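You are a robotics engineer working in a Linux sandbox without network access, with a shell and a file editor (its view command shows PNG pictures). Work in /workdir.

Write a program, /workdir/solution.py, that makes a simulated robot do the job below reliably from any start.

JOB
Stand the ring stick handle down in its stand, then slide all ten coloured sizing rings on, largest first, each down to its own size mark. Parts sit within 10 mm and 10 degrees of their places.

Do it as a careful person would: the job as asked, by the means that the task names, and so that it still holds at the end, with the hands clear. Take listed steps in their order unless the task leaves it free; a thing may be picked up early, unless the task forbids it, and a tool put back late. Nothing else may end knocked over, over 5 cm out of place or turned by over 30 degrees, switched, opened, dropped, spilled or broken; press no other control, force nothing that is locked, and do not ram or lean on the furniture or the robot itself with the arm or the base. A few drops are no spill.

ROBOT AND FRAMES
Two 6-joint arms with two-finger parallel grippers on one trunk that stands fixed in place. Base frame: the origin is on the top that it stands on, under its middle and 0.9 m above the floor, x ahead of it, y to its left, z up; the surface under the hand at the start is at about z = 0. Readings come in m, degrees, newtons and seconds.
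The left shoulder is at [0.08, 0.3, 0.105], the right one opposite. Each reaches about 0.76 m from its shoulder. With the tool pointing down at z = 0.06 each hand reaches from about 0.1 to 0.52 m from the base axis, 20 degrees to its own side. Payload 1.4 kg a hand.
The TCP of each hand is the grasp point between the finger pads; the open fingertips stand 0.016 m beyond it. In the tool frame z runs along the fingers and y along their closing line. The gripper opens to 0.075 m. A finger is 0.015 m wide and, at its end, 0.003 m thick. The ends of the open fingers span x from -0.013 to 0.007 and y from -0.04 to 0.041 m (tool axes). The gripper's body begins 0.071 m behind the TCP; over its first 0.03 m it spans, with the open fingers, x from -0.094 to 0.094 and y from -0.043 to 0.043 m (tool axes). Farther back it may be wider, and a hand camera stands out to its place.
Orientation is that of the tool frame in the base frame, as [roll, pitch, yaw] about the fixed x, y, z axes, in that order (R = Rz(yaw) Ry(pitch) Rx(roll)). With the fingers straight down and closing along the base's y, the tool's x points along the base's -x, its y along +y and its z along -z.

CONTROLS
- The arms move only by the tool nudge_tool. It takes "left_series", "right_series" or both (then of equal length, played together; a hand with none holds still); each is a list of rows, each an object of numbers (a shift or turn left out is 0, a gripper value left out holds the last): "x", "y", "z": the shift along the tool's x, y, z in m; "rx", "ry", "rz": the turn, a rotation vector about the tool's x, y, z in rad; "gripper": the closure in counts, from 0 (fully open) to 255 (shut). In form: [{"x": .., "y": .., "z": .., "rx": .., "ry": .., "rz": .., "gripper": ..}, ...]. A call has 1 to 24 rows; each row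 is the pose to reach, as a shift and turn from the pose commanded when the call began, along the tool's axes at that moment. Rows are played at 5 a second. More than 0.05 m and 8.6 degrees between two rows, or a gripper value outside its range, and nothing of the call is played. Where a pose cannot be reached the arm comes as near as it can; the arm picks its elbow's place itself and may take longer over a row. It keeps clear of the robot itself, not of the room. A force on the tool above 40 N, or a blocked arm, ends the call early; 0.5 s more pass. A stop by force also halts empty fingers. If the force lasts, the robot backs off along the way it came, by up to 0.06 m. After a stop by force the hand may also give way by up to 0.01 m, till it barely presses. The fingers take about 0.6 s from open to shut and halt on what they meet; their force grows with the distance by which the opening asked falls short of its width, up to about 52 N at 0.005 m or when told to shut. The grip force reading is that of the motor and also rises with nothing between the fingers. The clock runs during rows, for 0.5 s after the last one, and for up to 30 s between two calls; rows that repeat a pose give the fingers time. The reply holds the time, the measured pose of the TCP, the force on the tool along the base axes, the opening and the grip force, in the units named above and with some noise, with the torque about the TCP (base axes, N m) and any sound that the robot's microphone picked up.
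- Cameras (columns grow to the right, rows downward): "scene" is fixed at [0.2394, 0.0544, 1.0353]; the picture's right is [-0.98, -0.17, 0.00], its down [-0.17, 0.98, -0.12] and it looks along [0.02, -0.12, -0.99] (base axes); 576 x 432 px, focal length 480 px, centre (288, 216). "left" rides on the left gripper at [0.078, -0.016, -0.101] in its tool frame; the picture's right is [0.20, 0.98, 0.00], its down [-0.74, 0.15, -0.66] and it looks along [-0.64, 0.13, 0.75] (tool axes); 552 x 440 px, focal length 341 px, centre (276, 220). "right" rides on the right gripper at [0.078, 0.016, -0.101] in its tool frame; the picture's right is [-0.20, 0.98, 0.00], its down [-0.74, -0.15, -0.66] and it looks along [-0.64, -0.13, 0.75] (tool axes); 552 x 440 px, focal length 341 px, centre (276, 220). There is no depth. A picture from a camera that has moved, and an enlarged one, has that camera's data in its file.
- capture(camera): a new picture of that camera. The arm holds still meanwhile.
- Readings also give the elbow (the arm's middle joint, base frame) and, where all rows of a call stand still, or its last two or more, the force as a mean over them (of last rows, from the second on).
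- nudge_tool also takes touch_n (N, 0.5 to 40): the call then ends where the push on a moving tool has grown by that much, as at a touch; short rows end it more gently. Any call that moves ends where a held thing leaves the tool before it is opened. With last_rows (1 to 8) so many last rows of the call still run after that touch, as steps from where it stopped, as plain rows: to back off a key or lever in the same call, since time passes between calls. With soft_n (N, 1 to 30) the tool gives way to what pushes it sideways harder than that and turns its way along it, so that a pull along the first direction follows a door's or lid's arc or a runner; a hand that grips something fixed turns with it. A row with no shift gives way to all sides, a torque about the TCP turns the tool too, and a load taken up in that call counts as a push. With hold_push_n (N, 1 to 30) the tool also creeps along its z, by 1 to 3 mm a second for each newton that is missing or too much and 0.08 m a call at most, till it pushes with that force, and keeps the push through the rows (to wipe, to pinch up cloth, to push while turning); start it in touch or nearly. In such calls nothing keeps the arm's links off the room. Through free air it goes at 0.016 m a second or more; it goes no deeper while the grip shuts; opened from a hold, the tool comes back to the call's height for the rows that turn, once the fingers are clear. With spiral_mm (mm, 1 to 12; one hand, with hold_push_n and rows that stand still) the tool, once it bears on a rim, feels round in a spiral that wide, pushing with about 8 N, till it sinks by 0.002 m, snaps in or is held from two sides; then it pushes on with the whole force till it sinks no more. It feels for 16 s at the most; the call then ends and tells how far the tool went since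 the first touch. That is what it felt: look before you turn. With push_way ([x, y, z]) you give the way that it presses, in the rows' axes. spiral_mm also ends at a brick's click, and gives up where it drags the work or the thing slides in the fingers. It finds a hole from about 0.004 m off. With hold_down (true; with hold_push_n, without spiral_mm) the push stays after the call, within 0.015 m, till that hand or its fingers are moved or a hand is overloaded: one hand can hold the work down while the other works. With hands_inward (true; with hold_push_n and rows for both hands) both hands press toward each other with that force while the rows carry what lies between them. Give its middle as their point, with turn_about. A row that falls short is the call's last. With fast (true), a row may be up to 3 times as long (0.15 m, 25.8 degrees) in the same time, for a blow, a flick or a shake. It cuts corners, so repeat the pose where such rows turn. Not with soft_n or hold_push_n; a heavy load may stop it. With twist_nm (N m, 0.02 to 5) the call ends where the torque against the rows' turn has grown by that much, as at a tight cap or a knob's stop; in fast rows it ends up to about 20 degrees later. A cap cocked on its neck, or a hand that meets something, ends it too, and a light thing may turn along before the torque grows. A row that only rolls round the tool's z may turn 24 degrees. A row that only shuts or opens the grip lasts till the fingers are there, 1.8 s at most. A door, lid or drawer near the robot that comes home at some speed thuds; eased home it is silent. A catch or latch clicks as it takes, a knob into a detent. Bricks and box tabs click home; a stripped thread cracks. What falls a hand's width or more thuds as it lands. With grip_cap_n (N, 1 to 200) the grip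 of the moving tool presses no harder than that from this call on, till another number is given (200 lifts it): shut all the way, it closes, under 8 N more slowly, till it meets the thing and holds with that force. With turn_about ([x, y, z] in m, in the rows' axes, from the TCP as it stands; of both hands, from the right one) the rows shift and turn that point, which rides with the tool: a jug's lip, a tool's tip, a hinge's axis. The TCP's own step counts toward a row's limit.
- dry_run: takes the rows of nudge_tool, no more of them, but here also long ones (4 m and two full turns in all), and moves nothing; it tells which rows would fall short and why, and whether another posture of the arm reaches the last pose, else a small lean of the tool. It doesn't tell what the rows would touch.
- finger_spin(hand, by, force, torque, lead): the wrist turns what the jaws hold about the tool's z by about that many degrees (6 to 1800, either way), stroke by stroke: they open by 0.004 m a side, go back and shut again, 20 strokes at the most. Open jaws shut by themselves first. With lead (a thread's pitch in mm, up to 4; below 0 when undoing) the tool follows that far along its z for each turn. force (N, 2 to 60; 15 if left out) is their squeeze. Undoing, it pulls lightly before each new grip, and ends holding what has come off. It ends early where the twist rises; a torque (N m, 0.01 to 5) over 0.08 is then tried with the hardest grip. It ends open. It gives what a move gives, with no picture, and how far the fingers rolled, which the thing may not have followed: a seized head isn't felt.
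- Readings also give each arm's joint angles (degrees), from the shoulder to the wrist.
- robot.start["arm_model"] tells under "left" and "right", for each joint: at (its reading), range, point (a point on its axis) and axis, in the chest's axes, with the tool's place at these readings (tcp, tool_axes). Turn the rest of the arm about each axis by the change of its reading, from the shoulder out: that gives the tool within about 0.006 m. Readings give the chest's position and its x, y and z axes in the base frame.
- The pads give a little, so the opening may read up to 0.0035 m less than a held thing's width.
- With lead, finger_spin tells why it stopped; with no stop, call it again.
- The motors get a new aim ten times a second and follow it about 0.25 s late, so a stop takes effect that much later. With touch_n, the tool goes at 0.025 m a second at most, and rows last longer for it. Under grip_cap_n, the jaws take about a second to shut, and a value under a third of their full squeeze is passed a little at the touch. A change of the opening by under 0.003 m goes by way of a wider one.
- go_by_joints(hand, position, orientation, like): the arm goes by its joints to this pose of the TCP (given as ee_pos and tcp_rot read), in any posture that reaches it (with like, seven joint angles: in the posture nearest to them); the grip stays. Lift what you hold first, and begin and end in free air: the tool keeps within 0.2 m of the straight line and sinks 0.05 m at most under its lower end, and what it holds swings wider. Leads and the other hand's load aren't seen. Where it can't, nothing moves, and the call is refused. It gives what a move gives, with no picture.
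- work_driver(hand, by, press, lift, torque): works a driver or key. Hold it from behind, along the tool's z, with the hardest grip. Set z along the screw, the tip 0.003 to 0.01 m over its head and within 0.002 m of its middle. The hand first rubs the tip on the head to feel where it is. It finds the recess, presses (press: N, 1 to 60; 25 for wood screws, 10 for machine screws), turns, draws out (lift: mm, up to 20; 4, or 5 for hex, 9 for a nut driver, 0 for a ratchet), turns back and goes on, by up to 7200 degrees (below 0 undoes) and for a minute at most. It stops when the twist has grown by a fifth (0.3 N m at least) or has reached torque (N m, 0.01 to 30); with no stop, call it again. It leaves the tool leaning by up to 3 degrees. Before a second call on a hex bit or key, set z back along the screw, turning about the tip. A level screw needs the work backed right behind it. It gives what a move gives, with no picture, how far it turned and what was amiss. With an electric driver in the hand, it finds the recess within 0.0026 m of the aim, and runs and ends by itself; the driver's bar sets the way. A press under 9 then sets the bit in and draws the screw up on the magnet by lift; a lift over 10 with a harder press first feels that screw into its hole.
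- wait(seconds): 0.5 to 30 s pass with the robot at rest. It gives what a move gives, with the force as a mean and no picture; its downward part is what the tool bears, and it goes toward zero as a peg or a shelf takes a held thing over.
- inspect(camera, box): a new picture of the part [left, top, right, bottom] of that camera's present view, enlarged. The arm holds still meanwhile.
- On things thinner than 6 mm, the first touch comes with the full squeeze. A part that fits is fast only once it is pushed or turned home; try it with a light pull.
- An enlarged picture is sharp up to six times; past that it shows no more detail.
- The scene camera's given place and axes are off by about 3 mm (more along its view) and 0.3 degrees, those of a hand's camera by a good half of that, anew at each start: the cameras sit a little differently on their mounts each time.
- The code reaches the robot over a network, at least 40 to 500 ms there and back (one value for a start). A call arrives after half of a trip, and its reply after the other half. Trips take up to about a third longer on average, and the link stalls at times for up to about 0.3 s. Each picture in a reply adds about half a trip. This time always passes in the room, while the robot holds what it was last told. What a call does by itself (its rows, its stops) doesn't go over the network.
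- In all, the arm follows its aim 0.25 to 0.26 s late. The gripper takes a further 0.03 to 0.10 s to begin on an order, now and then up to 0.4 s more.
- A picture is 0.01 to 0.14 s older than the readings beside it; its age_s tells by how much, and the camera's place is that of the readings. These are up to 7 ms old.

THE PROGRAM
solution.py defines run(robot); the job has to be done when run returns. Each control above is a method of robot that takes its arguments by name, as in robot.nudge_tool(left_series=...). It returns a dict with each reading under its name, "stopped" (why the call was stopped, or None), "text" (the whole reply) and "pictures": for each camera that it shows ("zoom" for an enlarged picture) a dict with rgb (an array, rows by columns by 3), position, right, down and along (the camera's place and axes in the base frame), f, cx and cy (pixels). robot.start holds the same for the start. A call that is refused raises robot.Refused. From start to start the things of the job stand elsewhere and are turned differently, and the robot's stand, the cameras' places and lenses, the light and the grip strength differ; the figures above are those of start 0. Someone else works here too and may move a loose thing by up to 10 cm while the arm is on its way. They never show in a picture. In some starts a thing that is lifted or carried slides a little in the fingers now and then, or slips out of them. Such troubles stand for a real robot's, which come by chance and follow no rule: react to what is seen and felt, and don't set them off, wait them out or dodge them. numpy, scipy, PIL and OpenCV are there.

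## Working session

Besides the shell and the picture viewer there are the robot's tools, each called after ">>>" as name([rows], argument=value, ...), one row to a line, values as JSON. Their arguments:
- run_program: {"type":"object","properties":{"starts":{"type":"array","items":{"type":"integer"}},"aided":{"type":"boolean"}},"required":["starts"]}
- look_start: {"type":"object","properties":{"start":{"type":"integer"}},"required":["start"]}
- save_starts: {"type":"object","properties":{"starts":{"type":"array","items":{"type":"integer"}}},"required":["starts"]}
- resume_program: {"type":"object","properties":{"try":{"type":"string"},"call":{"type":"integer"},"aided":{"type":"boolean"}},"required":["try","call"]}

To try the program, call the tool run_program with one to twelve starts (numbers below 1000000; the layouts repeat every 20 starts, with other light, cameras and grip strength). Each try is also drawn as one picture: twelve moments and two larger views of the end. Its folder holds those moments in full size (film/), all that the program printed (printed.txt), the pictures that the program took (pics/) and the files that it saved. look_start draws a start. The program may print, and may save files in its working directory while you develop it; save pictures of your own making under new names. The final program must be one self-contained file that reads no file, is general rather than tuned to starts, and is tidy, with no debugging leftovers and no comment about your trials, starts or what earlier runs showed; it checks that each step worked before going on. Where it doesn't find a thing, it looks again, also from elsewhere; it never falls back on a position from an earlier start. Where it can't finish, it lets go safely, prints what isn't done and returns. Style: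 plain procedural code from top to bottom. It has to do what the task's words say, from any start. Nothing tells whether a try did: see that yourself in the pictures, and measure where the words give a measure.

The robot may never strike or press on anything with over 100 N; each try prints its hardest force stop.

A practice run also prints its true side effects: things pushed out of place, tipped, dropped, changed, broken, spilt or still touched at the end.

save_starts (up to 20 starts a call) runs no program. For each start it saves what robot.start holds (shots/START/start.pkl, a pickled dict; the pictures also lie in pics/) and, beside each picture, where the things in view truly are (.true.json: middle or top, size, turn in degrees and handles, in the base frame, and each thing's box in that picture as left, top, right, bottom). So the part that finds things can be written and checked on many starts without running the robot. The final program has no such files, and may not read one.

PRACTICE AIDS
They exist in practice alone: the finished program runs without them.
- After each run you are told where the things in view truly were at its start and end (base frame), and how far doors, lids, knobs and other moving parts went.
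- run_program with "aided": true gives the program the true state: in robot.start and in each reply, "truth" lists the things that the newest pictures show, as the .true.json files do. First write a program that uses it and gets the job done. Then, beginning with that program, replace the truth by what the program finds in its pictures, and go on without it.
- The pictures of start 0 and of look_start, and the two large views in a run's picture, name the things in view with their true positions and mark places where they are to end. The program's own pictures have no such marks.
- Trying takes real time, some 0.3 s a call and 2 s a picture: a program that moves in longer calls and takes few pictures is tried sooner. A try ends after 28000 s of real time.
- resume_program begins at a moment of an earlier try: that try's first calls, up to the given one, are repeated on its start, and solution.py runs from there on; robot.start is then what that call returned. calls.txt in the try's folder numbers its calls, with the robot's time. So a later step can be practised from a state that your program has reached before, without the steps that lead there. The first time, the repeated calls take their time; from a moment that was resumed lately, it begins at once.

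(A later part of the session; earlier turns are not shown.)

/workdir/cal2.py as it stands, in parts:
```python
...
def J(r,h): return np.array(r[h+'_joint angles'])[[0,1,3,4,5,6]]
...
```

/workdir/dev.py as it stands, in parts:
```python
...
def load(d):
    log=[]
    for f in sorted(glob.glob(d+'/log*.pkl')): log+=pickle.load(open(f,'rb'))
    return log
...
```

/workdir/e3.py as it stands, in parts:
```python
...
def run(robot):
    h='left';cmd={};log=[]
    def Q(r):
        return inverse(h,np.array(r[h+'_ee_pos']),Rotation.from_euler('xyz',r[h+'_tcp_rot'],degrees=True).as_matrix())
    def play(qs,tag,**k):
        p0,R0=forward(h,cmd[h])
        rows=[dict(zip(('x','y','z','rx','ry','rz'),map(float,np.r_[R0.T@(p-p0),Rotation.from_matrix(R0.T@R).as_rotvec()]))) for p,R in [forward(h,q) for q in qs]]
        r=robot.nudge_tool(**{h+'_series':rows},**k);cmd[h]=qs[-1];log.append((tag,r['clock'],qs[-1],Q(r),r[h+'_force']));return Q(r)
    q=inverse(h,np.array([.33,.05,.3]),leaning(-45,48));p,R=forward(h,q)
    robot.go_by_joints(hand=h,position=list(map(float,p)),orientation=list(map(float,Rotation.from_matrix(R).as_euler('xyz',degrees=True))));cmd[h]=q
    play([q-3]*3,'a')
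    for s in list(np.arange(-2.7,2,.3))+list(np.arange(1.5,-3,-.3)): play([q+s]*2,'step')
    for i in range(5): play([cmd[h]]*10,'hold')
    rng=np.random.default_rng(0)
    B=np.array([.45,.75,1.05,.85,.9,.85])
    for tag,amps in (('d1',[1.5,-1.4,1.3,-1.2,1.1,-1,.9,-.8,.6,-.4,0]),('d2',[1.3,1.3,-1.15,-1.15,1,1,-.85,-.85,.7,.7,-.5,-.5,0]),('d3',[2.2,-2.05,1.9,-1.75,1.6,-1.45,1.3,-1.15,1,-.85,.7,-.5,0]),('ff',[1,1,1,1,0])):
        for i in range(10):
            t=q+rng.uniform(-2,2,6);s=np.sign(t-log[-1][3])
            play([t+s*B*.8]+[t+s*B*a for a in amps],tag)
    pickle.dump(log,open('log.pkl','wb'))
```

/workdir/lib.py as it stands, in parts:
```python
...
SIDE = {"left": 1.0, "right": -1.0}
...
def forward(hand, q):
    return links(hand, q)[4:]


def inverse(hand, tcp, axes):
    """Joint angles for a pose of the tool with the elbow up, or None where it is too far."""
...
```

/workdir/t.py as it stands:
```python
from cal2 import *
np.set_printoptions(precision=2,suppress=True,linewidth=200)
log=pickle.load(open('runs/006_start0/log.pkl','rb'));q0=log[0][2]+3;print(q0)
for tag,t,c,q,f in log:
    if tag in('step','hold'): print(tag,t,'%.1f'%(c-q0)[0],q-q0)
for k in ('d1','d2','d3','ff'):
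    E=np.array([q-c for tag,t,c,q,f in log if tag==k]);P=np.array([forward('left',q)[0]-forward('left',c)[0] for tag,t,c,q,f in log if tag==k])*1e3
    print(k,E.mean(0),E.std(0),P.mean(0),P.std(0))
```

```bash
cd /workdir; cat src/p2_vision.py; cat dev.py mont.py
```

```text
# ---------------------------------------------------------------- pictures

def project(pic, points):
    """Column and row, as array indices, at which points show in a picture."""
    d = np.asarray(points) - pic["position"]
    depth = np.maximum(d @ pic["along"], 1e-3)
    return np.stack([pic["cx"] + pic["f"] * (d @ pic["right"]) / depth,
                     pic["cy"] + pic["f"] * (d @ pic["down"]) / depth], -1) - 0.5


def ray(pic, pixel):
    pixel = np.asarray(pixel, float) + 0.5
    return unit(pic["along"] * pic["f"] + (pixel[..., :1] - pic["cx"]) * pic["right"]
                + (pixel[..., 1:] - pic["cy"]) * pic["down"])


def at_height(pic, point, z):
    """The point at height z that shows in the same pixel as the given one."""
    d = point - pic["position"]
    return pic["position"] + d * (z - pic["position"][2]) / d[2]


def in_view(pic, points, border=0):
    pixels = project(pic, points)
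    return ((pixels >= border) & (pixels <= np.array(pic["rgb"].shape[1::-1]) - 1 - border)).all(-1)


def to_hsv(rgb):
    return np.moveaxis(cv2.cvtColor(rgb, cv2.COLOR_RGB2HSV), -1, 0)


def wood_colour(rgb):
    """Median colour of the bench top in a picture, or None where little of it shows."""
    small = np.ascontiguousarray(rgb[::4, ::4], np.float32) / 255
    hue, sat, value = to_hsv(small)
    wood = (hue > 27) & (hue < 55) & (sat > 0.3) & (sat < 0.65) & (value > 0.45) & (value < 0.93)
    return np.median(small[wood], 0) if wood.mean() > 0.05 else None


def balanced(pic, gain):
    return dict(pic, rgb=pic["rgb"].astype(np.float32) * (np.asarray(gain, np.float32) / 255))


def likeness(hsv, name):
    """How much each pixel looks like the named colour, from 0 to 1."""
    hue, sat, value = hsv
    if name == "white":
        return ramp(sat, 0.33, 0.18) * ramp(value, 0.55, 0.75)
    if name == "black":
        return ramp(value, 0.4, 0.22) * ramp(sat * value, 0.16, 0.08)
    middle, spread, pale, full = HUES[name]
    off = np.square(((hue - middle + 180) % 360 - 180) / spread)
    like = np.exp(-0.5 * np.minimum(off * off, 30)) * ramp(sat, pale, full) * ramp(value, 0.06, 0.16)
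    return like * ramp(sat, 0.72, 0.58) if name == "pink" else like


def top_view(pic, box, z, step):
    """The picture laid out on the plane at height z; rows run along x and columns along y."""
    x, y = np.meshgrid(np.arange(box[0], box[1], step), np.arange(box[2], box[3], step), indexing="ij")
    pixels = project(pic, np.dstack([x, y, np.full_like(x, z)])).astype(np.float32)
    seen = cv2.remap(np.ones(pic["rgb"].shape[:2], np.uint8), pixels, None, cv2.INTER_NEAREST) > 0
    return cv2.remap(pic["rgb"], pixels, None, cv2.INTER_LINEAR, borderMode=cv2.BORDER_REPLICATE), seen


def box_around(point, half):
    return point[0] - half, point[0] + half, point[1] - half, point[1] + half


def peak(score):
    """Row and column of the highest score, to a part of a pixel, and that score."""
    row, column = np.unravel_index(np.argmax(score[1:-1, 1:-1]), score[1:-1, 1:-1].shape)
    near = score[row:row + 3, column:column + 3]
    shift = [np.clip(0.5 * (a - c) / min(a - 2 * b + c, -1e-9), -0.5, 0.5) for a, b, c in (near[:, 1], near[1])]
    return np.array([row + 1, column + 1]) + shift, float(near[1, 1])


def edge_directions(rgb):
    """Direction of the edge at each pixel as a doubled angle, nearly free of its contrast."""
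    rgb = cv2.GaussianBlur(rgb, (0, 0), 0.6)
    down, right = cv2.Scharr(rgb, -1, 0, 1) / 32, cv2.Scharr(rgb, -1, 1, 0) / 32
    dd, rr, dr = (np.einsum("ijk,ijk->ij", a, b) for a, b in ((down, down), (right, right), (down, right)))
    total = dd + rr + 0.035 ** 2
    return (dd - rr) / total, 2 * dr / total


def band(low, high):
    """A ring-shaped kernel between two radii in pixels, and the bearing of each of its pixels."""
    reach = int(high) + 2
    rows, columns = np.mgrid[-reach:reach + 1, -reach:reach + 1]
    radius = np.hypot(rows, columns)
    weight = ramp(radius, low - 0.5, low + 0.5) * ramp(radius, high + 0.5, high - 0.5)
    return weight / weight.sum(), np.arctan2(columns, rows)


def roundness(edges, low, high):
    weight, bearing = band(low, high)
    return (cv2.filter2D(edges[0], -1, weight * np.cos(2 * bearing))
            + cv2.filter2D(edges[1], -1, weight * np.sin(2 * bearing)))


def polar(image, centre, radii, count=64):
    """The image sampled round a centre: one row for each bearing, one column for each radius."""
    bearings = np.linspace(0, 2 * np.pi, count, endpoint=False)[:, None]
    places = [centre[0] + radii * np.cos(bearings), centre[1] + radii * np.sin(bearings)]
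    return map_coordinates(image, places, order=1, mode="nearest"), bearings


def ring_evidence(edges, like, centre, low, high):
    """Near 1 where an edge runs all the way round the centre and the band has the colour."""
    radii = np.arange(low - 1.5, high + 2, 0.5)
    (first, bearings), (second, _) = polar(edges[0], centre, radii), polar(edges[1], centre, radii)
    strength = np.hypot(first, second) + 1e-6
    aligned = np.maximum(first * np.cos(2 * bearings) + second * np.sin(2 * bearings), 0) / strength
    closed = np.sort(strength * aligned ** 4, axis=1)[:, -4:].mean()
    on = np.sort(polar(like, centre, radii)[0], axis=1)[:, -3:].mean()
    inside = polar(like, centre, np.arange(2, low - 4))[0].mean()
    outside = polar(like, centre, np.arange(high + 5, high + 9))[0].mean()
    return closed ** 2 * ramp(on - 0.75 * max(inside, outside), 0, 0.7) ** 0.5


def find_rings(pic, box, names, step=0.0006):
    """The best place and its score for each named ring lying in the box, seen from above."""
    rgb, seen = top_view(pic, box, 2 * RING_HALF, step)
    edges, hsv = edge_directions(rgb), to_hsv(rgb)
    candidates = []
    for name in names:
        low, high = inner_radius(name) / step, outer_radius(name) / step
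        like = likeness(hsv, name)
        colour = np.sqrt(np.maximum(cv2.filter2D(like, -1, band(low, high + 1)[0]), 0))
        rough = np.maximum(roundness(edges, low - 1, high + 1), 0) ** 2 * colour * seen
        for _ in range(12):
            place = peak(rough)[0]
            cv2.circle(rough, (int(place[1]), int(place[0])), int(high), 0, -1)
            point = np.array([box[0] + place[0] * step, box[2] + place[1] * step, 2 * RING_HALF])
            on_bench = ramp((polar(hsv[2], place, np.array([0.026 / step]))[0] > 0.33).mean(), 0.35, 0.6)
            candidates.append((ring_evidence(edges, like, place, low, high) * on_bench, name, point))
    # Shadows and highlights make any ring a little black or white, so those two choose last.
    found = {}
    for score, name, point in sorted(candidates, key=lambda c: -c[0] * (1 if c[1] in HUES else 0.6)):
        if name not in found and all(np.linalg.norm(point - other) > 0.012 for other, _ in found.values()):
            found[name] = point, score
    return found


def find_stand(pic, box):
    """The middle of the stand's mouth and a score."""
    step = 0.002
    rgb, seen = top_view(pic, box, 0.005, step)
    slate = ramp(rgb[..., 2] / (rgb[..., 0] + 0.01), 0.9, 1.1) * ramp(rgb.max(2), 0.6, 0.45) * seen
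    radius = STAND_RADIUS / step
    place, score = peak(cv2.filter2D(slate, -1, band(0.5 * radius, radius - 1)[0])
                        - cv2.filter2D(slate, -1, band(radius + 1, radius + 5)[0]))
    foot = np.array([box[0] + place[0] * step, box[2] + place[1] * step])
    step, box = 0.0005, box_around(foot, 0.04)
    edges = edge_directions(2 * top_view(pic, box, STAND_TOP, step)[0])
    mouth = roundness(edges, 0.013 / step, 0.015 / step) + 0.5 * roundness(edges, 0.019 / step, 0.021 / step)
    place, sharp = peak(mouth[60:-60, 60:-60])
    return np.array([*(np.array(box[::2]) + (place + 60) * step), STAND_TOP]), min(score, sharp)


def strip(pic, tip, axis, along, aside):
    """The picture sampled along a stick's axis (rows) and across it as the camera sees it (columns)."""
    sideways = unit(np.cross(axis, tip - pic["position"]))
    points = tip + along[:, None, None] * axis + aside[..., None] * sideways
    pixels = project(pic, points).astype(np.float32)
    return cv2.remap(pic["rgb"], pixels, None, cv2.INTER_LINEAR, borderMode=cv2.BORDER_REPLICATE), sideways


def refine_lying_stick(pic, tip, axis):
    """Fit the stick's two long edges and its black collar; the axis runs from tip to handle."""
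    along, aside = np.arange(0.03, 0.27, 0.002), np.arange(-0.03, 0.0301, 0.0005)
    rgb, sideways = strip(pic, tip, axis, along, aside)
    rgb = cv2.blur(rgb, (1, 3))
    edge = np.minimum(np.linalg.norm(np.gradient(rgb, axis=1), axis=2), 0.06) / 0.06
    edge *= ramp(to_hsv(rgb)[1], 0.25, 0.45)
    shifts = np.arange(-0.012, 0.0121, 0.0004)
    share = along / STICK_LENGTH
    middle = shifts[:, None, None] * (1 - share) + shifts[None, :, None] * share
    rows = np.broadcast_to(np.arange(len(along)), middle.shape)
    fit = sum(map_coordinates(edge, [rows, (middle + s * stick_radius(along) + 0.03) / 0.0005], order=1).mean(2)
              for s in (-1, 1)) / 2
    place, straight = peak(fit)
    first, last = shifts[0] + place * 0.0004
    ends = [at_height(pic, end + shift * sideways, end[2])
            for end, shift in ((tip, first), (tip + STICK_LENGTH * axis, last))]
    tip, axis = ends[0], unit(ends[1] - ends[0])
    along = np.arange(COLLAR - 0.04, COLLAR + 0.04, 0.0005)
    value = strip(pic, tip + 0.011 * UP, axis, along, np.arange(-0.005, 0.0051, 0.001))[0].mean((1, 2))
    value = np.convolve(value, np.ones(5) / 5, "same")
    dip = np.minimum(value[:-24], value[24:]) - value[12:-12]
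    return tip + (along[12 + np.argmax(dip)] - COLLAR) * axis, axis, straight * ramp(dip.max(), 0.05, 0.3)


def find_lying_stick(pic, box):
    """Tip, axis and score of the stick where it lies on the bench."""
    step = 0.002
    rgb, seen = top_view(pic, box, 0.015, step)
    _, sat, value = to_hsv(cv2.blur(rgb, (3, 3)))
    steel = ramp(sat, 0.45, 0.25) * ramp(value, 0.35, 0.5) * seen
    rows, columns = np.mgrid[-76:77, -76:77] * step
    rough = []
    for heading in np.radians(np.arange(0, 180, 3)):
        along = rows * np.cos(heading) + columns * np.sin(heading)
        aside = columns * np.cos(heading) - rows * np.sin(heading)
        lanes = [(abs(along) < 0.145) & (abs(aside - offset) < 0.004) for offset in (0, -0.018, 0.018)]
        on, left, right = (cv2.filter2D(steel, -1, lane / lane.sum(), borderType=cv2.BORDER_CONSTANT)
                           for lane in lanes)
        place, score = peak(on - np.maximum(left, right))
        rough.append((score, heading, np.array(box[::2]) + place * step))
    fits = []
    for score, heading, middle in sorted(rough, key=lambda r: -r[0])[:3]:
        for way in (-1, 1):
            axis = unit(np.array([way * np.cos(heading), way * np.sin(heading), 0.029]))
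            tip, axis, fine = refine_lying_stick(pic, np.array([*middle, 0.01]) - axis * STICK_LENGTH / 2, axis)
            fits.append((tip, axis, fine * ramp(score, 0.1, 0.5)))
    return max(fits, key=lambda fit: fit[2])


def find_boards(pic):
    """Middle and long axis of each size board, and the middles of its labels."""
    step = 0.002
    hsv = to_hsv(top_view(pic, BENCH, BOARD_TOP, step)[0])
    grey = cv2.filter2D(ramp(hsv[1], 0.25, 0.15) * ramp(hsv[2], 0.25, 0.35), -1, band(11, 16)[0])
    boards = []
    for labels in BOARD_LABELS:
        spots = {}
        for index, name in enumerate(labels[1:], 1):
            place = peak(cv2.filter2D(likeness(hsv, name), -1, band(0, 9)[0]) * ramp(grey, 0.1, 0.35))[0]
            spots[index] = np.array([*(np.array(BENCH[::2]) + place * step), BOARD_TOP])
        pairs = [(a, b) for a in spots for b in spots
                 if a < b and abs(np.linalg.norm(spots[a] - spots[b]) - 0.05 * (b - a)) < 0.008]
        if len(pairs) >= 2:
            axis = unit(sum(spots[b] - spots[a] for a, b in pairs))
            third = np.mean([spots[i] - 0.05 * (i - 2) * axis for pair in pairs for i in pair], 0)
            boards.append(SimpleNamespace(middle=third + 0.0235 * np.cross(UP, axis), axis=axis,
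                                          labels=[third + 0.05 * (i - 2) * axis for i in range(5)]))
    return boards


def beyond_boards(boards, point):
    """How far a point lies outside the nearest board; below zero it is over one."""
    gaps = [1.0]
    for board in boards:
        d = point - board.middle
        over = np.array([abs(d @ board.axis) - 0.132, abs(d @ np.cross(UP, board.axis)) - 0.038])
        gaps.append(over.max() if over.max() < 0 else np.linalg.norm(np.maximum(over, 0)))
    return min(gaps)


def resting_place(pic, boards, top):
    """Middle of a ring seen from above, which lies on the bench, on a board or across its edge."""
    raised = ramp(beyond_boards(boards, top), 0.011, 0.001) * BOARD_TOP
    return at_height(pic, top, 2 * RING_HALF + raised) - RING_HALF * UP


def ring_outline(pic, name, centre, axis):
    """A ring's outer outline and the near rim of its bore, as pixels."""
    round_ = circle(axis)
    heights = np.array([-1, -0.85, -0.5, 0, 0.5, 0.85, 1]) * RING_HALF
    radii = outer_radius(name) - np.array([1.1, 0.55, 0.16, 0, 0.16, 0.55, 1.1]) / 1000
    skin = centre + heights[:, None, None] * axis + radii[:, None, None] * round_
    near = np.sign((pic["position"] - centre) @ axis) * RING_HALF
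    outline = cv2.convexHull(project(pic, skin.reshape(-1, 3)).astype(np.float32))[:, 0]
    return outline, project(pic, centre + near * axis + (inner_radius(name) + 0.0002) * round_)


def match_ring(pic, name, centre, reach, axis=UP):
    """The pixel within reach of the expected one where the ring's painted shape fits best, and a score."""
    expected = project(pic, centre)
    outline, bore = ring_outline(pic, name, centre, axis)
    half = int(1.2 * abs(outline - expected).max() + 2)
    left, top = np.maximum(expected - reach - half, 0).astype(int)
    right, bottom = np.maximum(expected + reach + half + 2, 0).astype(int)
    crop = pic["rgb"][top:bottom, left:right]
    if min(crop.shape[:2]) < 2 * half + 4:
        return expected, 0.0
    mask = np.zeros((8 * half + 4,) * 2, np.uint8)
    for shape, value in ((outline, 255), (bore, 0)):
        cv2.fillConvexPoly(mask, np.int32(((shape - expected + half + 0.5) * 4 - 0.5) * 16), value, 8, 4)
    mask = cv2.resize(mask, None, fx=0.25, fy=0.25, interpolation=cv2.INTER_AREA).astype(np.float32) / 255
    like = likeness(to_hsv(np.ascontiguousarray(crop)), name).astype(np.float32)
    scores = cv2.matchTemplate(like, mask / mask.sum() - (1 - mask) / (1 - mask).sum(), cv2.TM_CCORR)
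    place, score = peak(scores)
    return place[::-1] + (left + half, top + half), score if score >= scores.max() else 0.0


def match_label(pic, patch, point, reach):
    """The pixel at which a label, cut from the view from above, shows in this picture, and a score."""
    step = 0.001
    box = box_around(point, len(patch) * step / 2 + reach)
    rgb, seen = top_view(pic, box, BOARD_TOP, step)
    scores = cv2.matchTemplate(rgb, patch, cv2.TM_CCOEFF_NORMED)
    whole = cv2.matchTemplate(seen.astype(np.float32), np.ones(patch.shape[:2], np.float32), cv2.TM_CCORR)
    place, score = peak(scores)
    if whole[tuple(np.round(place).astype(int))] < 0.9 * patch[..., 0].size or score < scores.max():
        score = 0.0
    return project(pic, point + [*(place * step - reach), 0]), score


import pickle,numpy as np,cv2,glob,json,os
np.set_printoptions(precision=3,suppress=True,linewidth=170)
def load(d):
    log=[]
    for f in sorted(glob.glob(d+'/log*.pkl')): log+=pickle.load(open(f,'rb'))
    return log
def loadpic(f):
    p=json.load(open(f[:-4]+'.json'))
    p={k:(np.array(v) if isinstance(v,list) else v) for k,v in p.items()}
    p['rgb']=cv2.imread(f)[...,::-1].copy(); return p
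def proj(pic,P):
    d=np.asarray(P)-pic['position'];z=d@pic['along'];return np.stack([pic['cx']+pic['f']*(d@pic['right'])/z,pic['cy']+pic['f']*(d@pic['down'])/z],-1)
NAMES='blue orange green pink black red white purple yellow teal'.split()
def truerings(log):
    out={}
    for r in log:
        for t in r.get('truth',[]):
            if 'sizing' in t['name']: out.setdefault(t['name'].split()[0],np.array(t['centre']))
    return out
def mos(d):
    import lib
    m=pickle.load(open(d+'/mosaic.pk','rb'));return lib.balanced(m,0.8*lib.WOOD/lib.wood_colour(m['rgb']))
import sys,numpy as np,cv2,os
def mont(files,out,cols=3,w=552,h=440,labels=True):
    ims=[]
    for f in files:
        im=cv2.imread(f) if isinstance(f,str) else f
        s=min(w/im.shape[1],h/im.shape[0])
        im=cv2.resize(im,None,fx=s,fy=s,interpolation=cv2.INTER_AREA if s<1 else cv2.INTER_CUBIC)
        c=np.zeros((h,w,3),np.uint8); c[:im.shape[0],:im.shape[1]]=im[:h,:w]
        if labels and isinstance(f,str): cv2.putText(c,os.path.basename(f)[:-4],(3,14),0,0.5,(0,0,255),1)
        ims.append(c)
    while len(ims)%cols: ims.append(ims[0]*0)
    cv2.imwrite(out,np.vstack([np.hstack(ims[i:i+cols]) for i in range(0,len(ims),cols)]))
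if __name__=='__main__':
    cols=int(sys.argv[1]); w=int(sys.argv[2])
    mont(sys.argv[3:],'/workdir/pics/m.png',cols,w,int(w*440/552))
```

```bash
cd /workdir; cat cal2.py; cat e2.py
```

```text
from dev import *
from lib import *
import time
def J(r,h): return np.array(r[h+'_joint angles'])[[0,1,3,4,5,6]]
def mount0(h):
    s=SIDE[h];a=unit(np.array([-.6428,.1333*s,.7544]));r=np.array([.2031*s,.9792,0]);r=unit(r-a*(a@r));return np.array([.0778,-.0161*s,-.1012]),np.c_[r,np.cross(a,r),a]
def grav(h,q):
    sh,el,kn,wr,p,R=links(h,q);ax=rot('z',-SIDE[h]*q[0])[:,1];out=np.cross(ax,UP)
    g=wr+.06*R[:,2];ms=[(1.2,(sh+el)/2),(.9,(el+kn)/2),(.85,(kn+3*wr)/4),(.6,g)]
    return 9.8*np.array([0]+[sum(m*(c-o)@out for m,c in ms[i:]) for i,o in enumerate((sh,el,kn))]+[0,0])
def campose(h,x,v):
    p,R=forward(h,v['q']+x[:6]+x[6:12]*v['g']+x[12:18]*v['s']);mp,mR=mount0(h)
    B=turn(np.radians([x[27],x[28],0]));o=arm_root(h);p=B@(p-o)+o+x[24:27]/1e3;R=B@R
    return p+R@(mp+x[18:21]/1e3),R@mR@turn(np.radians(x[21:24])),p,R
def withpose(pic,C,M): return dict(pic,position=C,right=M[:,0],down=M[:,1],along=M[:,2])
def fit(h,V,x,sig,mean,scale):
    ii=sig>0
    def res(y,pr=True):
        z=mean.copy();z[ii]=y;o=[]
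        for v in V:
            if not v['obs']: continue
            C,M=campose(h,z,v)[:2];P=np.array([a[0] for a in v['obs']]);P=P+(P-[.3,0,0])*[1,1,0]*z[29]/100
            o.append((project(withpose(v['pic'],C,M),P)-[a[1] for a in v['obs']]).ravel())
        o=np.concatenate(o)
        return np.r_[np.sign(o)*np.sqrt(np.log1p((o/scale)**2))*1.5,(y-mean[ii])/sig[ii]] if pr else o
    y=least_squares(res,x[ii],max_nfev=15,diff_step=None).x;z=mean.copy();z[ii]=y;return z,res(y,False)
if __name__=='__main__':
  D={}
  for d in sorted(glob.glob('runs/005_*')):
    log=load(d);m=pickle.load(open(d+'/mosaic.pk','rb'));w=wood_colour(m['rgb']);m=balanced(m,[.8/w[0]]*3)
    f=find_rings(m,BENCH,NAMES);b=find_boards(m);rings={n:resting_place(m,b,f[n][0]) for n in NAMES}
    labels=[(p,cv2.resize(top_view(m,(p[0]-.02025,p[0]+.01974,p[1]-.02025,p[1]+.01974),.006,.0005)[0],None,fx=.5,fy=.5,interpolation=cv2.INTER_AREA)) for x in b for p in x.labels]
    T=truerings(log);off=np.median([rings[n]-T[n] for n in NAMES],0)*[1,1,0]
    for h in SIDE:
        V=[dict(q=J(r,h),g=grav(h,J(r,h)),s=np.clip((J(r,h)-r['cmd'])/.3,-1,1),cmd=r['cmd'],pic=balanced(r['pictures'][h],[1,1,1])) for r in log if r['kind']=='view' and r['hand']==h]
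        x=np.zeros(30);sig=np.r_[[2.5]*6,[0]*18,[12]*3,0,0,0]
        for reach,sc in ((50,6),(20,2),(8,.7)):
            for v in V:
                pic=withpose(v['pic'],*campose(h,x,v)[:2]);v['obs']=[]
                for n,P in rings.items():
                    if in_view(pic,P,-10) and np.linalg.norm(P-pic['position'])<.75:
                        px,s=match_ring(pic,n,P,reach)
                        if s>.3 and (n in HUES or reach<10): v['obs'].append((P,px,n))
                for P,patch in labels:
                    dist=np.linalg.norm(P-pic['position'])
                    if in_view(pic,P,-10) and pic['position'][2]>.4*dist:
                        px,s=match_label(pic,patch,P,round(reach/341*dist*1.2,3))
                        if s>.75: v['obs'].append((P,px,'L'))
            x,r=fit(h,V,x,sig,np.zeros(30),sc)
        print(d[-2:],h,[len(v['obs']) for v in V],'%.2f %.2f'%(np.median(abs(r)),np.percentile(abs(r),90)),flush=True)
        for v in V: v['pic']=dict(v['pic'],rgb=None)
        D[d[-2:],h]=V,off,x
  pickle.dump(D,open('cal.pkl','wb'))
import pickle,warnings
warnings.simplefilter('ignore')
def run(robot):
    log=[]; cmd={}
    def rec(r,**k):
        r=dict(r);r.update(k);log.append(r); return r
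    def jmove(h,q):
        q0=cmd[h]; n=1
        while True:
            ps=[fk(h,q0+(q-q0)*t) for t in np.linspace(0,1,n+1)]
            if all(np.linalg.norm(a[0]-b[0])<0.045 and Rotation.from_matrix(a[1].T@b[1]).magnitude()<0.14 for a,b in zip(ps,ps[1:])): break
            n+=1
        ps+=[ps[-1]]*3
        for k in range(0,len(ps)-1,24):
            p0,R0=ps[k]
            rows=[dict(zip(('x','y','z','rx','ry','rz'),map(float,np.r_[R0.T@(p-p0),Rotation.from_matrix(R0.T@R).as_rotvec()]))) for p,R in ps[k+1:k+25]]
            r=robot.nudge_tool(**{h+'_series':rows})
            if r['stopped']: print(r['stopped'])
        cmd[h]=q
        return r
    PARK=np.array([-85,-25,95,80,90,0.])
    for h in SIDE:
        q=np.array([0,10,75,75,90,0.]);p,R=fk(h,q)
        robot.go_by_joints(hand=h,position=list(map(float,p)),orientation=rpy(R));cmd[h]=q
        jmove(h,PARK)
    robot.nudge_tool(left_series=[{'gripper':245}],right_series=[{'gripper':245}])
    rec(robot.capture(camera='scene'),kind='scene')
    for j in range(4):
        for i in range(4):
            rec(robot.inspect(camera='scene',box=[i*144,j*108,i*144+144,j*108+108]),kind='tile')
    for h in SIDE:
        jmove(h,np.array([0,-10,85,80,90,0.]))
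        for q in VIEWS:
            q=np.array(q,float); r=jmove(h,q); c=robot.capture(camera=h)
            rec(r,kind='view',hand=h,cmd=q,pictures=c['pictures'],truth=c['truth'])
        jmove(h,np.array([0,-10,85,80,90,0.]))
        jmove(h,PARK)
    pickle.dump(log,open('log.pkl','wb'))
VIEWS=[[7, -13, 112, 80, 90, -8], [37, -3, 103, 84, 81, -23], [35, 26, 70, 84, 104, 16], [12, 20, 74, 84, 80, -78], [40, 48, 32, 84, 76, -75], [62, 31, 58, 77, 96, 21], [53, -6, 76, 68, 86, -5], [42, -11, 113, 49, 81, -15], [68, 20, 78, 76, 98, -33], [24, -14, 96, 74, 88, -5], [50, 42, 40, 66, 80, -25], [0, -5, 95, 70, 70, -55], [35, 15, 62, 66, 75, -30], [60, 10, 88, 78, 100, 45], [20, 32, 58, 80, 72, -60], [48, 0, 95, 76, 112, 0]]
```

View /workdir/start0/pics/000_scene.png

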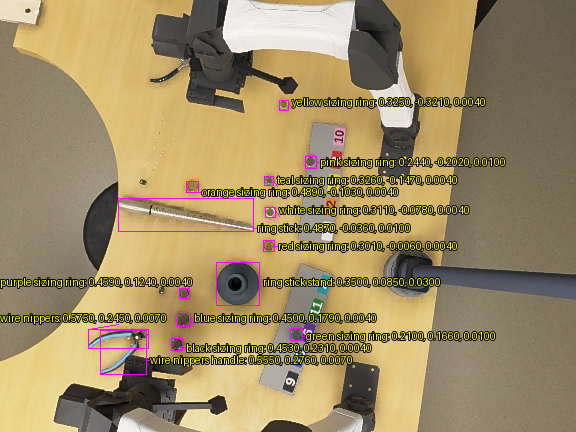

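```bash
cd /workdir; python3 - <<'E'
s=open('e3.py').read()
s=s.replace("play([q-3]*3,'a')","S=np.array([1,1,-1,1,1,1.]);play([q-S,q-2*S,q-3*S,q-3*S],'a')")
s=s.replace("play([q+s]*2,'step')","play([q+s*S]*2,'step')")
s=s.replace("""            play([t+s*B*.8]+[t+s*B*a for a in amps],tag)""","""            way=[cmd[h]]+[t+s*B*a for a in amps];qs=[]
            for a,b in zip(way,way[1:]):
                n=int(np.degrees(Rotation.from_matrix(forward(h,a)[1].T@forward(h,b)[1]).magnitude())/8)+1
                qs+=[a+(b-a)*(k+1)/n for k in range(n)]
            play(qs,tag)""")
open('e3.py','w').write(s)
E
cat lib.py e3.py > solution.py; sed -i 's/006_start0/007_start0/; s/q0=log\[0\]\[2\]+3/S=np.array([1,1,-1,1,1,1.]);q0=log[0][2]+3*S/; s/,q-q0)/,(q-q0)*S)/' t.py
```

```text
(no output)
```

>>> run_program(starts=[0], aided=true)

```text
start 0: the program ran to its end; ended at 166 s after 78 calls; force stops 0; side effects: none; picture: runs/007_start0/film.png
truly, at the start (base frame, m): ring stick stand middle [0.35, 0.085, 0.03], turned -100.0 degrees; ring stick middle [0.487, -0.036, 0.01], turned 90.0 degrees; black sizing ring middle [0.453, 0.231, 0.004], turned 115.0 degrees; blue sizing ring middle [0.45, 0.179, 0.004], turned 158.0 degrees; purple sizing ring middle [0.459, 0.124, 0.004], turned 56.0 degrees; green sizing ring middle [0.21, 0.166, 0.01], turned 33.0 degrees; teal sizing ring middle [0.326, -0.147, 0.004], turned 75.0 degrees; white sizing ring middle [0.311, -0.078, 0.004], turned 143.0 degrees; orange sizing ring middle [0.489, -0.103, 0.004], turned 159.0 degrees; yellow sizing ring middle [0.325, -0.321, 0.004], turned 13.0 degrees; red sizing ring middle [0.301, -0.006, 0.004], turned -164.0 degrees; pink sizing ring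 middle [0.244, -0.202, 0.01], turned -164.0 degrees; brass wire spool middle [0.502, 0.37, 0.011], turned -90.0 degrees; wire nippers handle middle [0.555, 0.276, 0.007], turned to 20.0 degrees (shut 20.0, open 0.0); wire nippers middle [0.575, 0.245, 0.007], turned -142.0 degrees; wrapped bead ring middle [0.455, 0.487, 0.004], turned -90.0 degrees
truly, at the end (base frame, m): ring stick stand middle [0.35, 0.085, 0.03], turned -100.0 degrees; ring stick middle [0.487, -0.036, 0.01], turned 90.0 degrees; black sizing ring middle [0.453, 0.231, 0.004], turned 115.0 degrees; blue sizing ring middle [0.45, 0.179, 0.004], turned 158.0 degrees; purple sizing ring middle [0.459, 0.124, 0.004], turned 56.0 degrees; teal sizing ring middle [0.326, -0.147, 0.004], turned 75.0 degrees; white sizing ring middle [0.311, -0.078, 0.004], turned 143.0 degrees; orange sizing ring middle [0.489, -0.103, 0.004], turned 159.0 degrees; yellow sizing ring middle [0.325, -0.321, 0.004], turned 13.0 degrees; red sizing ring middle [0.301, -0.006, 0.004], turned -164.0 degrees; pink sizing ring middle [0.244, -0.202, 0.01], turned -164.0 degrees; chain-nose pliers handle middle [0.584, -0.351, 0.005], turned to 34.0 degrees (shut 34.0, open 0.0); brass wire middle [0.575, -0.18, 0.001]; chain-nose pliers middle [0.585, -0.392, 0.005], turned -170.0 degrees; ring size board middle [0.21, -0.163, 0.003], turned -87.0 degrees; threaded bead middle [0.597, -0.094, 0.003], turned -8.0 degrees
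truly, parts that move: wire nippers handle turns from 20 (shut) to 0 (open) degrees: 20 at the start, 20 to 20 on the way, 20 at the end; chain-nose pliers handle turns from 34 (shut) to 0 (open) degrees: 34 at the start, 34 to 34 on the way, 34 at the end
```

```bash
cd /workdir; python3 t.py
```

```text
[42.04 -4.34 78.32 58.06 87.8  -1.98]
step 3.8 -2.7 [-2.62 -2.1  -2.35 -2.05 -2.16 -2.2 ]
step 4.8 -2.4 [-2.41 -2.1  -2.32 -2.02 -2.14 -2.19]
step 5.8 -2.1 [-2.34 -2.1  -2.35 -2.05 -2.17 -2.21]
step 6.9 -1.8 [-1.92 -1.97 -2.22 -1.95 -2.07 -2.14]
step 7.9 -1.5 [-1.67 -2.   -2.22 -1.93 -1.96 -2.04]
step 8.9 -1.2 [-1.66 -1.71 -2.19 -1.98 -2.11 -2.12]
step 10.0 -0.9 [-1.16 -1.5  -1.94 -1.88 -1.49 -1.61]
step 11.0 -0.6 [-0.99 -1.46 -1.83 -1.82 -1.37 -1.5 ]
step 12.1 -0.3 [-0.65 -0.66 -1.05 -1.05 -0.86 -1.06]
step 13.1 0.0 [-0.36 -0.63 -0.99 -1.04 -0.65 -0.87]
step 14.2 0.3 [ 0.02 -0.38 -0.97 -0.87 -0.42 -0.17]
step 15.2 0.6 [ 0.29 -0.02 -0.5  -0.28 -0.25 -0.15]
step 16.3 0.9 [ 0.54  0.1  -0.36 -0.16  0.13  0.28]
step 17.3 1.2 [ 0.8   0.1  -0.47 -0.28  0.33  0.46]
step 18.4 1.5 [1.29 0.67 0.01 0.22 0.93 0.71]
step 19.5 1.8 [1.53 0.67 0.04 0.24 1.28 0.94]
step 20.5 1.5 [1.54 0.65 0.02 0.24 1.29 0.95]
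step 21.6 1.2 [1.37 0.67 0.07 0.27 1.06 0.83]
step 22.6 0.9 [ 1.12  0.55 -0.09  0.14  1.02  0.8 ]
step 23.7 0.6 [0.89 0.6  0.06 0.24 0.93 0.71]
step 24.7 0.3 [0.67 0.6  0.12 0.29 0.99 0.77]
step 25.8 0.0 [0.64 0.5  0.01 0.18 1.06 0.75]
step 26.8 -0.3 [ 0.12  0.46 -0.02  0.19  0.78  0.67]
step 27.9 -0.6 [ 0.11  0.15 -0.04  0.19  0.74  0.47]
step 28.9 -0.9 [-0.28  0.09 -0.04  0.17  0.35 -0.06]
step 29.9 -1.2 [-0.7  -0.55 -0.84 -0.27 -0.27 -0.33]
step 31.0 -1.5 [-1.1  -0.56 -0.85 -0.37 -0.57 -0.6 ]
step 32.0 -1.8 [-1.49 -0.82 -1.14 -0.78 -1.08 -0.84]
step 33.1 -2.1 [-1.62 -1.3  -1.45 -1.1  -1.21 -1.42]
step 34.1 -2.4 [-1.81 -1.26 -1.44 -1.14 -1.15 -1.54]
step 35.1 -2.7 [-2.48 -1.68 -1.84 -1.47 -2.01 -1.89]
hold 37.8 -2.7 [-2.5  -1.72 -1.93 -1.51 -2.02 -1.9 ]
hold 40.4 -2.7 [-2.51 -1.74 -1.97 -1.53 -2.03 -1.91]
hold 43.1 -2.7 [-2.53 -1.78 -2.06 -1.58 -2.04 -1.92]
hold 45.7 -2.7 [-2.56 -1.83 -2.1  -1.57 -2.07 -1.95]
hold 48.4 -2.7 [-2.58 -1.86 -2.15 -1.59 -2.08 -1.96]
d1 [-0.08  0.03  0.35  0.04 -0.02 -0.1 ] [0.09 0.43 0.45 0.63 0.34 0.35] [ 0.08  0.66 -2.58] [2.8  1.61 3.16]
d2 [-0.06  0.02  0.35 -0.   -0.01 -0.03] [0.11 0.23 0.2  0.23 0.18 0.12] [-0.06  0.54 -2.4 ] [1.01 0.55 1.7 ]
d3 [-0.03  0.1   0.14 -0.05  0.04 -0.07] [0.17 0.22 0.24 0.39 0.15 0.26] [ 0.51  0.04 -1.45] [0.9  1.13 1.59]
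ff [-0.12 -0.01  0.27  0.11 -0.09 -0.07] [0.15 0.19 0.34 0.34 0.17 0.12] [-0.2   0.93 -1.93] [1.12 1.   2.13]
```

```bash
cd /workdir; ls runs/005_start22/pics | head -50 | tr '\n' ' '; head -30 runs/005_start22/calls.txt | cut -c1-150; cat runs/005_start22/pics/$(ls runs/005_start22/pics | grep left.json | tail -1); df -h . | tail -1; du -sh runs; python3 - <<'E'
from dev import *
log=load('runs/005_start22')
r=log[20]
print(r['text']);print(r['truth'][:3]); print({k:v for k,v in r['pictures']['left'].items() if k!='rgb'}, repr(r['pictures']['left']['along'].tolist()))
E
```

```text
000_left.json 000_left.png 000_right.json 000_right.png 000_scene.json 000_scene.png 008_scene.json 008_scene.png 009_zoom.json 009_zoom.png 010_zoom.json 010_zoom.png 011_zoom.json 011_zoom.png 012_zoom.json 012_zoom.png 013_zoom.json 013_zoom.png 014_zoom.json 014_zoom.png 015_zoom.json 015_zoom.png 016_zoom.json 016_zoom.png 017_zoom.json 017_zoom.png 018_zoom.json 018_zoom.png 019_zoom.json 019_zoom.png 020_zoom.json 020_zoom.png 021_zoom.json 021_zoom.png 022_zoom.json 022_zoom.png 023_zoom.json 023_zoom.png 024_zoom.json 024_zoom.png 028_left.json 028_left.png 030_left.json 030_left.png 033_left.json 033_left.png 035_left.json 035_left.png 038_left.json 038_left.png 1 0.9 s go_by_joints
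2 4.5 s nudge_tool
3 5.5 s go_by_joints
4 9.1 s nudge_tool
5 10.7 s nudge_tool
6 10.8 s capture
7 10.9 s inspect
8 11.0 s inspect
9 11.1 s inspect
10 11.2 s inspect
11 11.3 s inspect
12 11.4 s inspect
13 11.6 s inspect
14 11.7 s inspect
15 11.8 s inspect
16 11.9 s inspect
17 12.0 s inspect
18 12.1 s inspect
19 12.2 s inspect
20 12.4 s inspect
21 12.5 s inspect
22 12.6 s inspect
23 16.0 s nudge_tool
24 18.0 s nudge_tool
25 18.1 s capture
26 20.5 s nudge_tool
27 20.6 s capture
28 23.0 s nudge_tool
29 23.1 s capture
30 26.3 s nudge_tool
{"position": [0.184, 0.1774, 0.2522], "right": [0.5188, 0.792, 0.3218], "down": [0.3544, -0.5419, 0.7621], "along": [0.7779, -0.2814, -0.5618], "f": 341.0, "cx": 276.0, "cy": 220.0, "age_s": 0.043}/dev/vda        252G  2.3G   79G   3% /
905M	runs
clock: 26.3
left_ee_pos: [0.4176, 0.2381, 0.1457]
left_tcp_rot: [-179.6, 9.5, 90.7]
left_force: [7.6, -2.2, 3.4]
left_mean force: [7.8, -2.05, 3.31]
left_torque: [0.06, 0.0, 0.14]
left_width: 0.0031
left_grip_force: 0.2
left_joint angles: [12.2, 21.4, 0.0, 73.3, 83.6, 80.7, -76.9]
left_elbow: [0.1718, 0.2735, 0.3511]
right_ee_pos: [0.0785, -0.5034, 0.2564]
right_tcp_rot: [179.5, 30.7, 94.7]
right_force: [1.0, -1.5, 2.2]
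right_mean force: [0.83, -1.26, 1.58]
right_torque: [-0.07, -0.08, -0.03]
right_width: 0.0035
right_grip_force: 0.0
right_joint angles: [-85.2, -24.6, 0.0, 94.5, 79.4, 89.5, 0.1]
right_elbow: [0.0516, -0.2107, 0.3474]
left joints allow a turn about the tool's z of: [30.0, -200.0]
chest position: [0.0001, 0.0001, 0.1049]
chest axes: [[1.0, 0.0, 0.0], [0.0, 1.0, 0.0], [0.0, 0.0, 1.0]]
[{'name': 'ring stick stand', 'centre': [0.354, 0.066, 0.03], 'size': [0.09, 0.09, 0.06], 'yaw': 84.0, 'tilt': 0, 'foot_top_z': [0.0, 0.06]}, {'name': 'ring stick', 'centre': [0.487, -0.336, 0.01], 'size': [0.025, 0.025, 0.29], 'yaw': 90.0, 'tilt': 92, 'foot_top_z': [-0.009, 0.029]}, {'name': 'black sizing ring', 'centre': [0.204, -0.04, 0.01], 'size': [0.023, 0.023, 0.008], 'yaw': 132.0, 'tilt': 0, 'foot_top_z': [0.006, 0.014]}]
{'position': array([0.401, 0.331, 0.233]), 'right': array([ 0.976,  0.212, -0.041]), 'down': array([ 0.166, -0.618,  0.769]), 'along': array([ 0.138, -0.757, -0.638]), 'f': 341.0, 'cx': 276.0, 'cy': 220.0, 'age_s': 0.047} [0.138, -0.7572, -0.6384]
```

View /workdir/runs/007_start0/film.png

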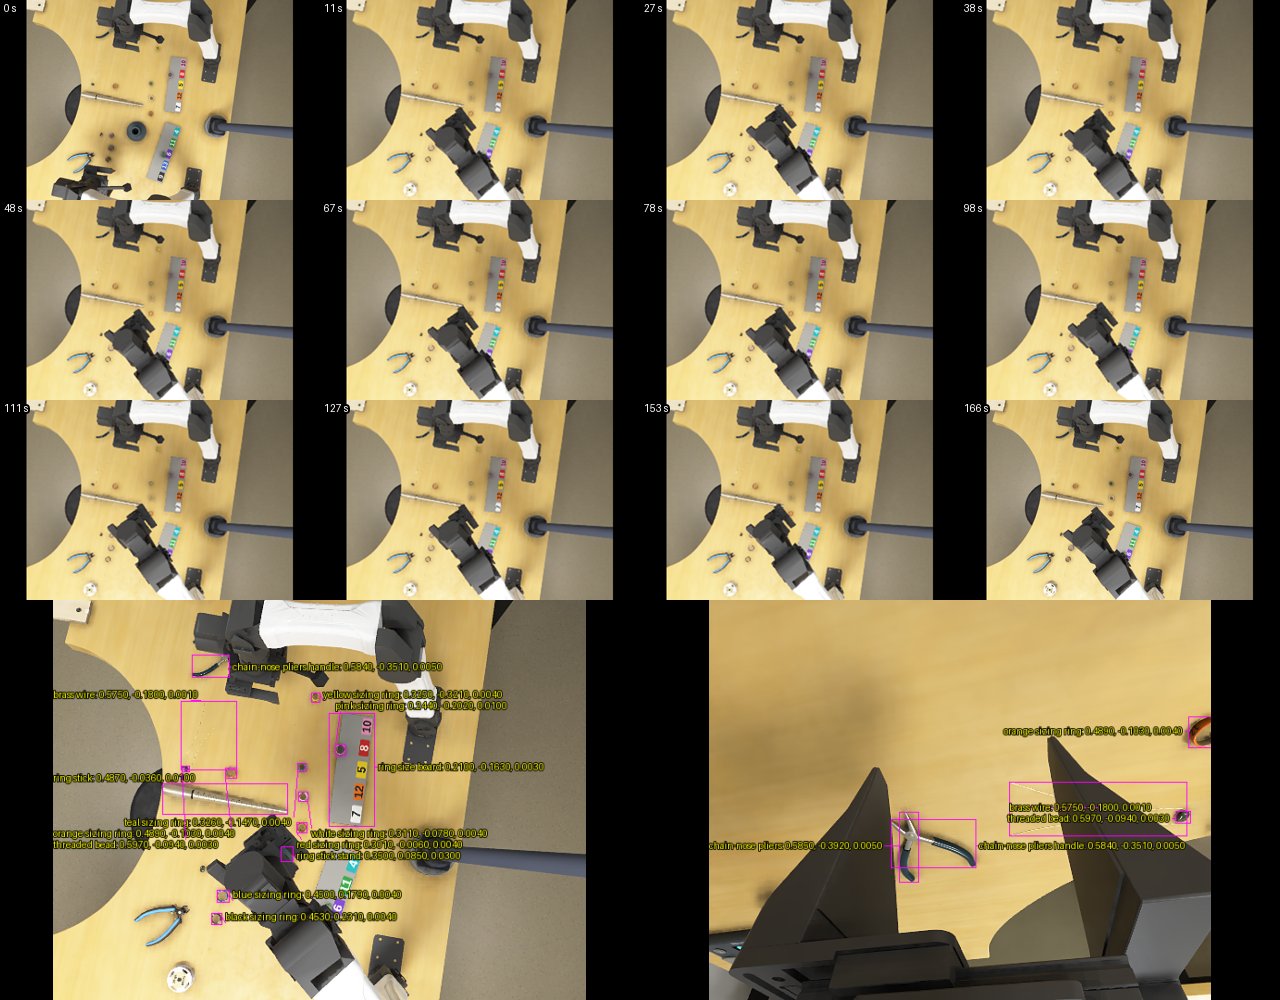

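```bash
cd /workdir; cat > t.py <<'E'
from cal2 import *
np.set_printoptions(precision=4,suppress=True,linewidth=200)
for d in sorted(glob.glob('runs/005_*'))[:5]:
  log=load(d)
  for h in SIDE:
    M=[];A=[];E=[]
    V=[r for r in log if r['kind']=='view' and r['hand']==h]
    for r in V:
        pic=r['pictures'][h];p,R=forward(h,J(r,h));C=np.c_[pic['right'],pic['down'],pic['along']]
        M.append(R.T@(pic['position']-p));A.append(R.T@C)
    m=np.mean(M,0);a=Rotation.from_matrix(A).mean().as_matrix()
    for r in V:
        pic=r['pictures'][h];C=np.c_[pic['right'],pic['down'],pic['along']];R=C@a.T
        E.append(inverse(h,pic['position']-R@m,R)-J(r,h))
    print(h,m*1e3,a[:,2],pic['f'],np.std(E,0))
  o=np.array([J(r,'right') for r in log if r['kind']=='view' and r['hand']=='left']);print(np.diff(o,axis=0).std(0)/1.41)
E
python3 t.py
```

```text
left [  77.2052  -16.7361 -101.377 ] [-0.6431  0.134   0.754 ] 341.0 [0.0295 0.1401 0.255  0.1079 0.0364 0.0423]
right [  78.5952   16.0341 -100.7209] [-0.6429 -0.1324  0.7545] 341.0 [0.0542 0.118  0.1942 0.1064 0.0431 0.0741]
[0.0259 0.0177 0.0284 0.0177 0.0177 0.    ]
left [  76.8714  -16.4256 -101.2536] [-0.6442  0.1328  0.7532] 341.0 [0.0435 0.1078 0.1933 0.0843 0.0443 0.0527]
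right [  78.3804   15.4659 -100.6015] [-0.6427 -0.1338  0.7543] 341.0 [0.0493 0.1042 0.1691 0.0846 0.0356 0.0473]
[0.0284 0.0241 0.0334 0.0177 0.0177 0.0177]
left [  78.0268  -15.553  -101.6375] [-0.6429  0.1327  0.7544] 341.0 [0.0311 0.147  0.2402 0.1121 0.0476 0.0521]
right [  77.1601   16.6599 -100.2681] [-0.6431 -0.1329  0.7541] 341.0 [0.0677 0.1647 0.3327 0.1383 0.0309 0.0806]
[0.0284 0.0177 0.0314 0.0177 0.     0.0177]
left [  78.1064  -15.911  -101.3663] [-0.6415  0.1339  0.7554] 341.0 [0.0436 0.0561 0.1013 0.0677 0.0583 0.0381]
right [  77.4317   16.5924 -100.5176] [-0.6445 -0.1325  0.7531] 341.0 [0.0439 0.0581 0.0958 0.072  0.0555 0.0451]
[0.0177 0.0177 0.0314 0.0241 0.0177 0.0177]
left [  77.412   -15.6201 -101.1087] [-0.642   0.1327  0.7551] 341.0 [0.0721 0.078  0.0777 0.064  0.0803 0.1119]
right [  77.3719   15.6488 -100.4262] [-0.6432 -0.1324  0.7542] 341.0 [0.0689 0.1069 0.1523 0.0857 0.0443 0.0851]
[0.0259 0.0241 0.0314 0.0177 0.0314 0.0177]
```

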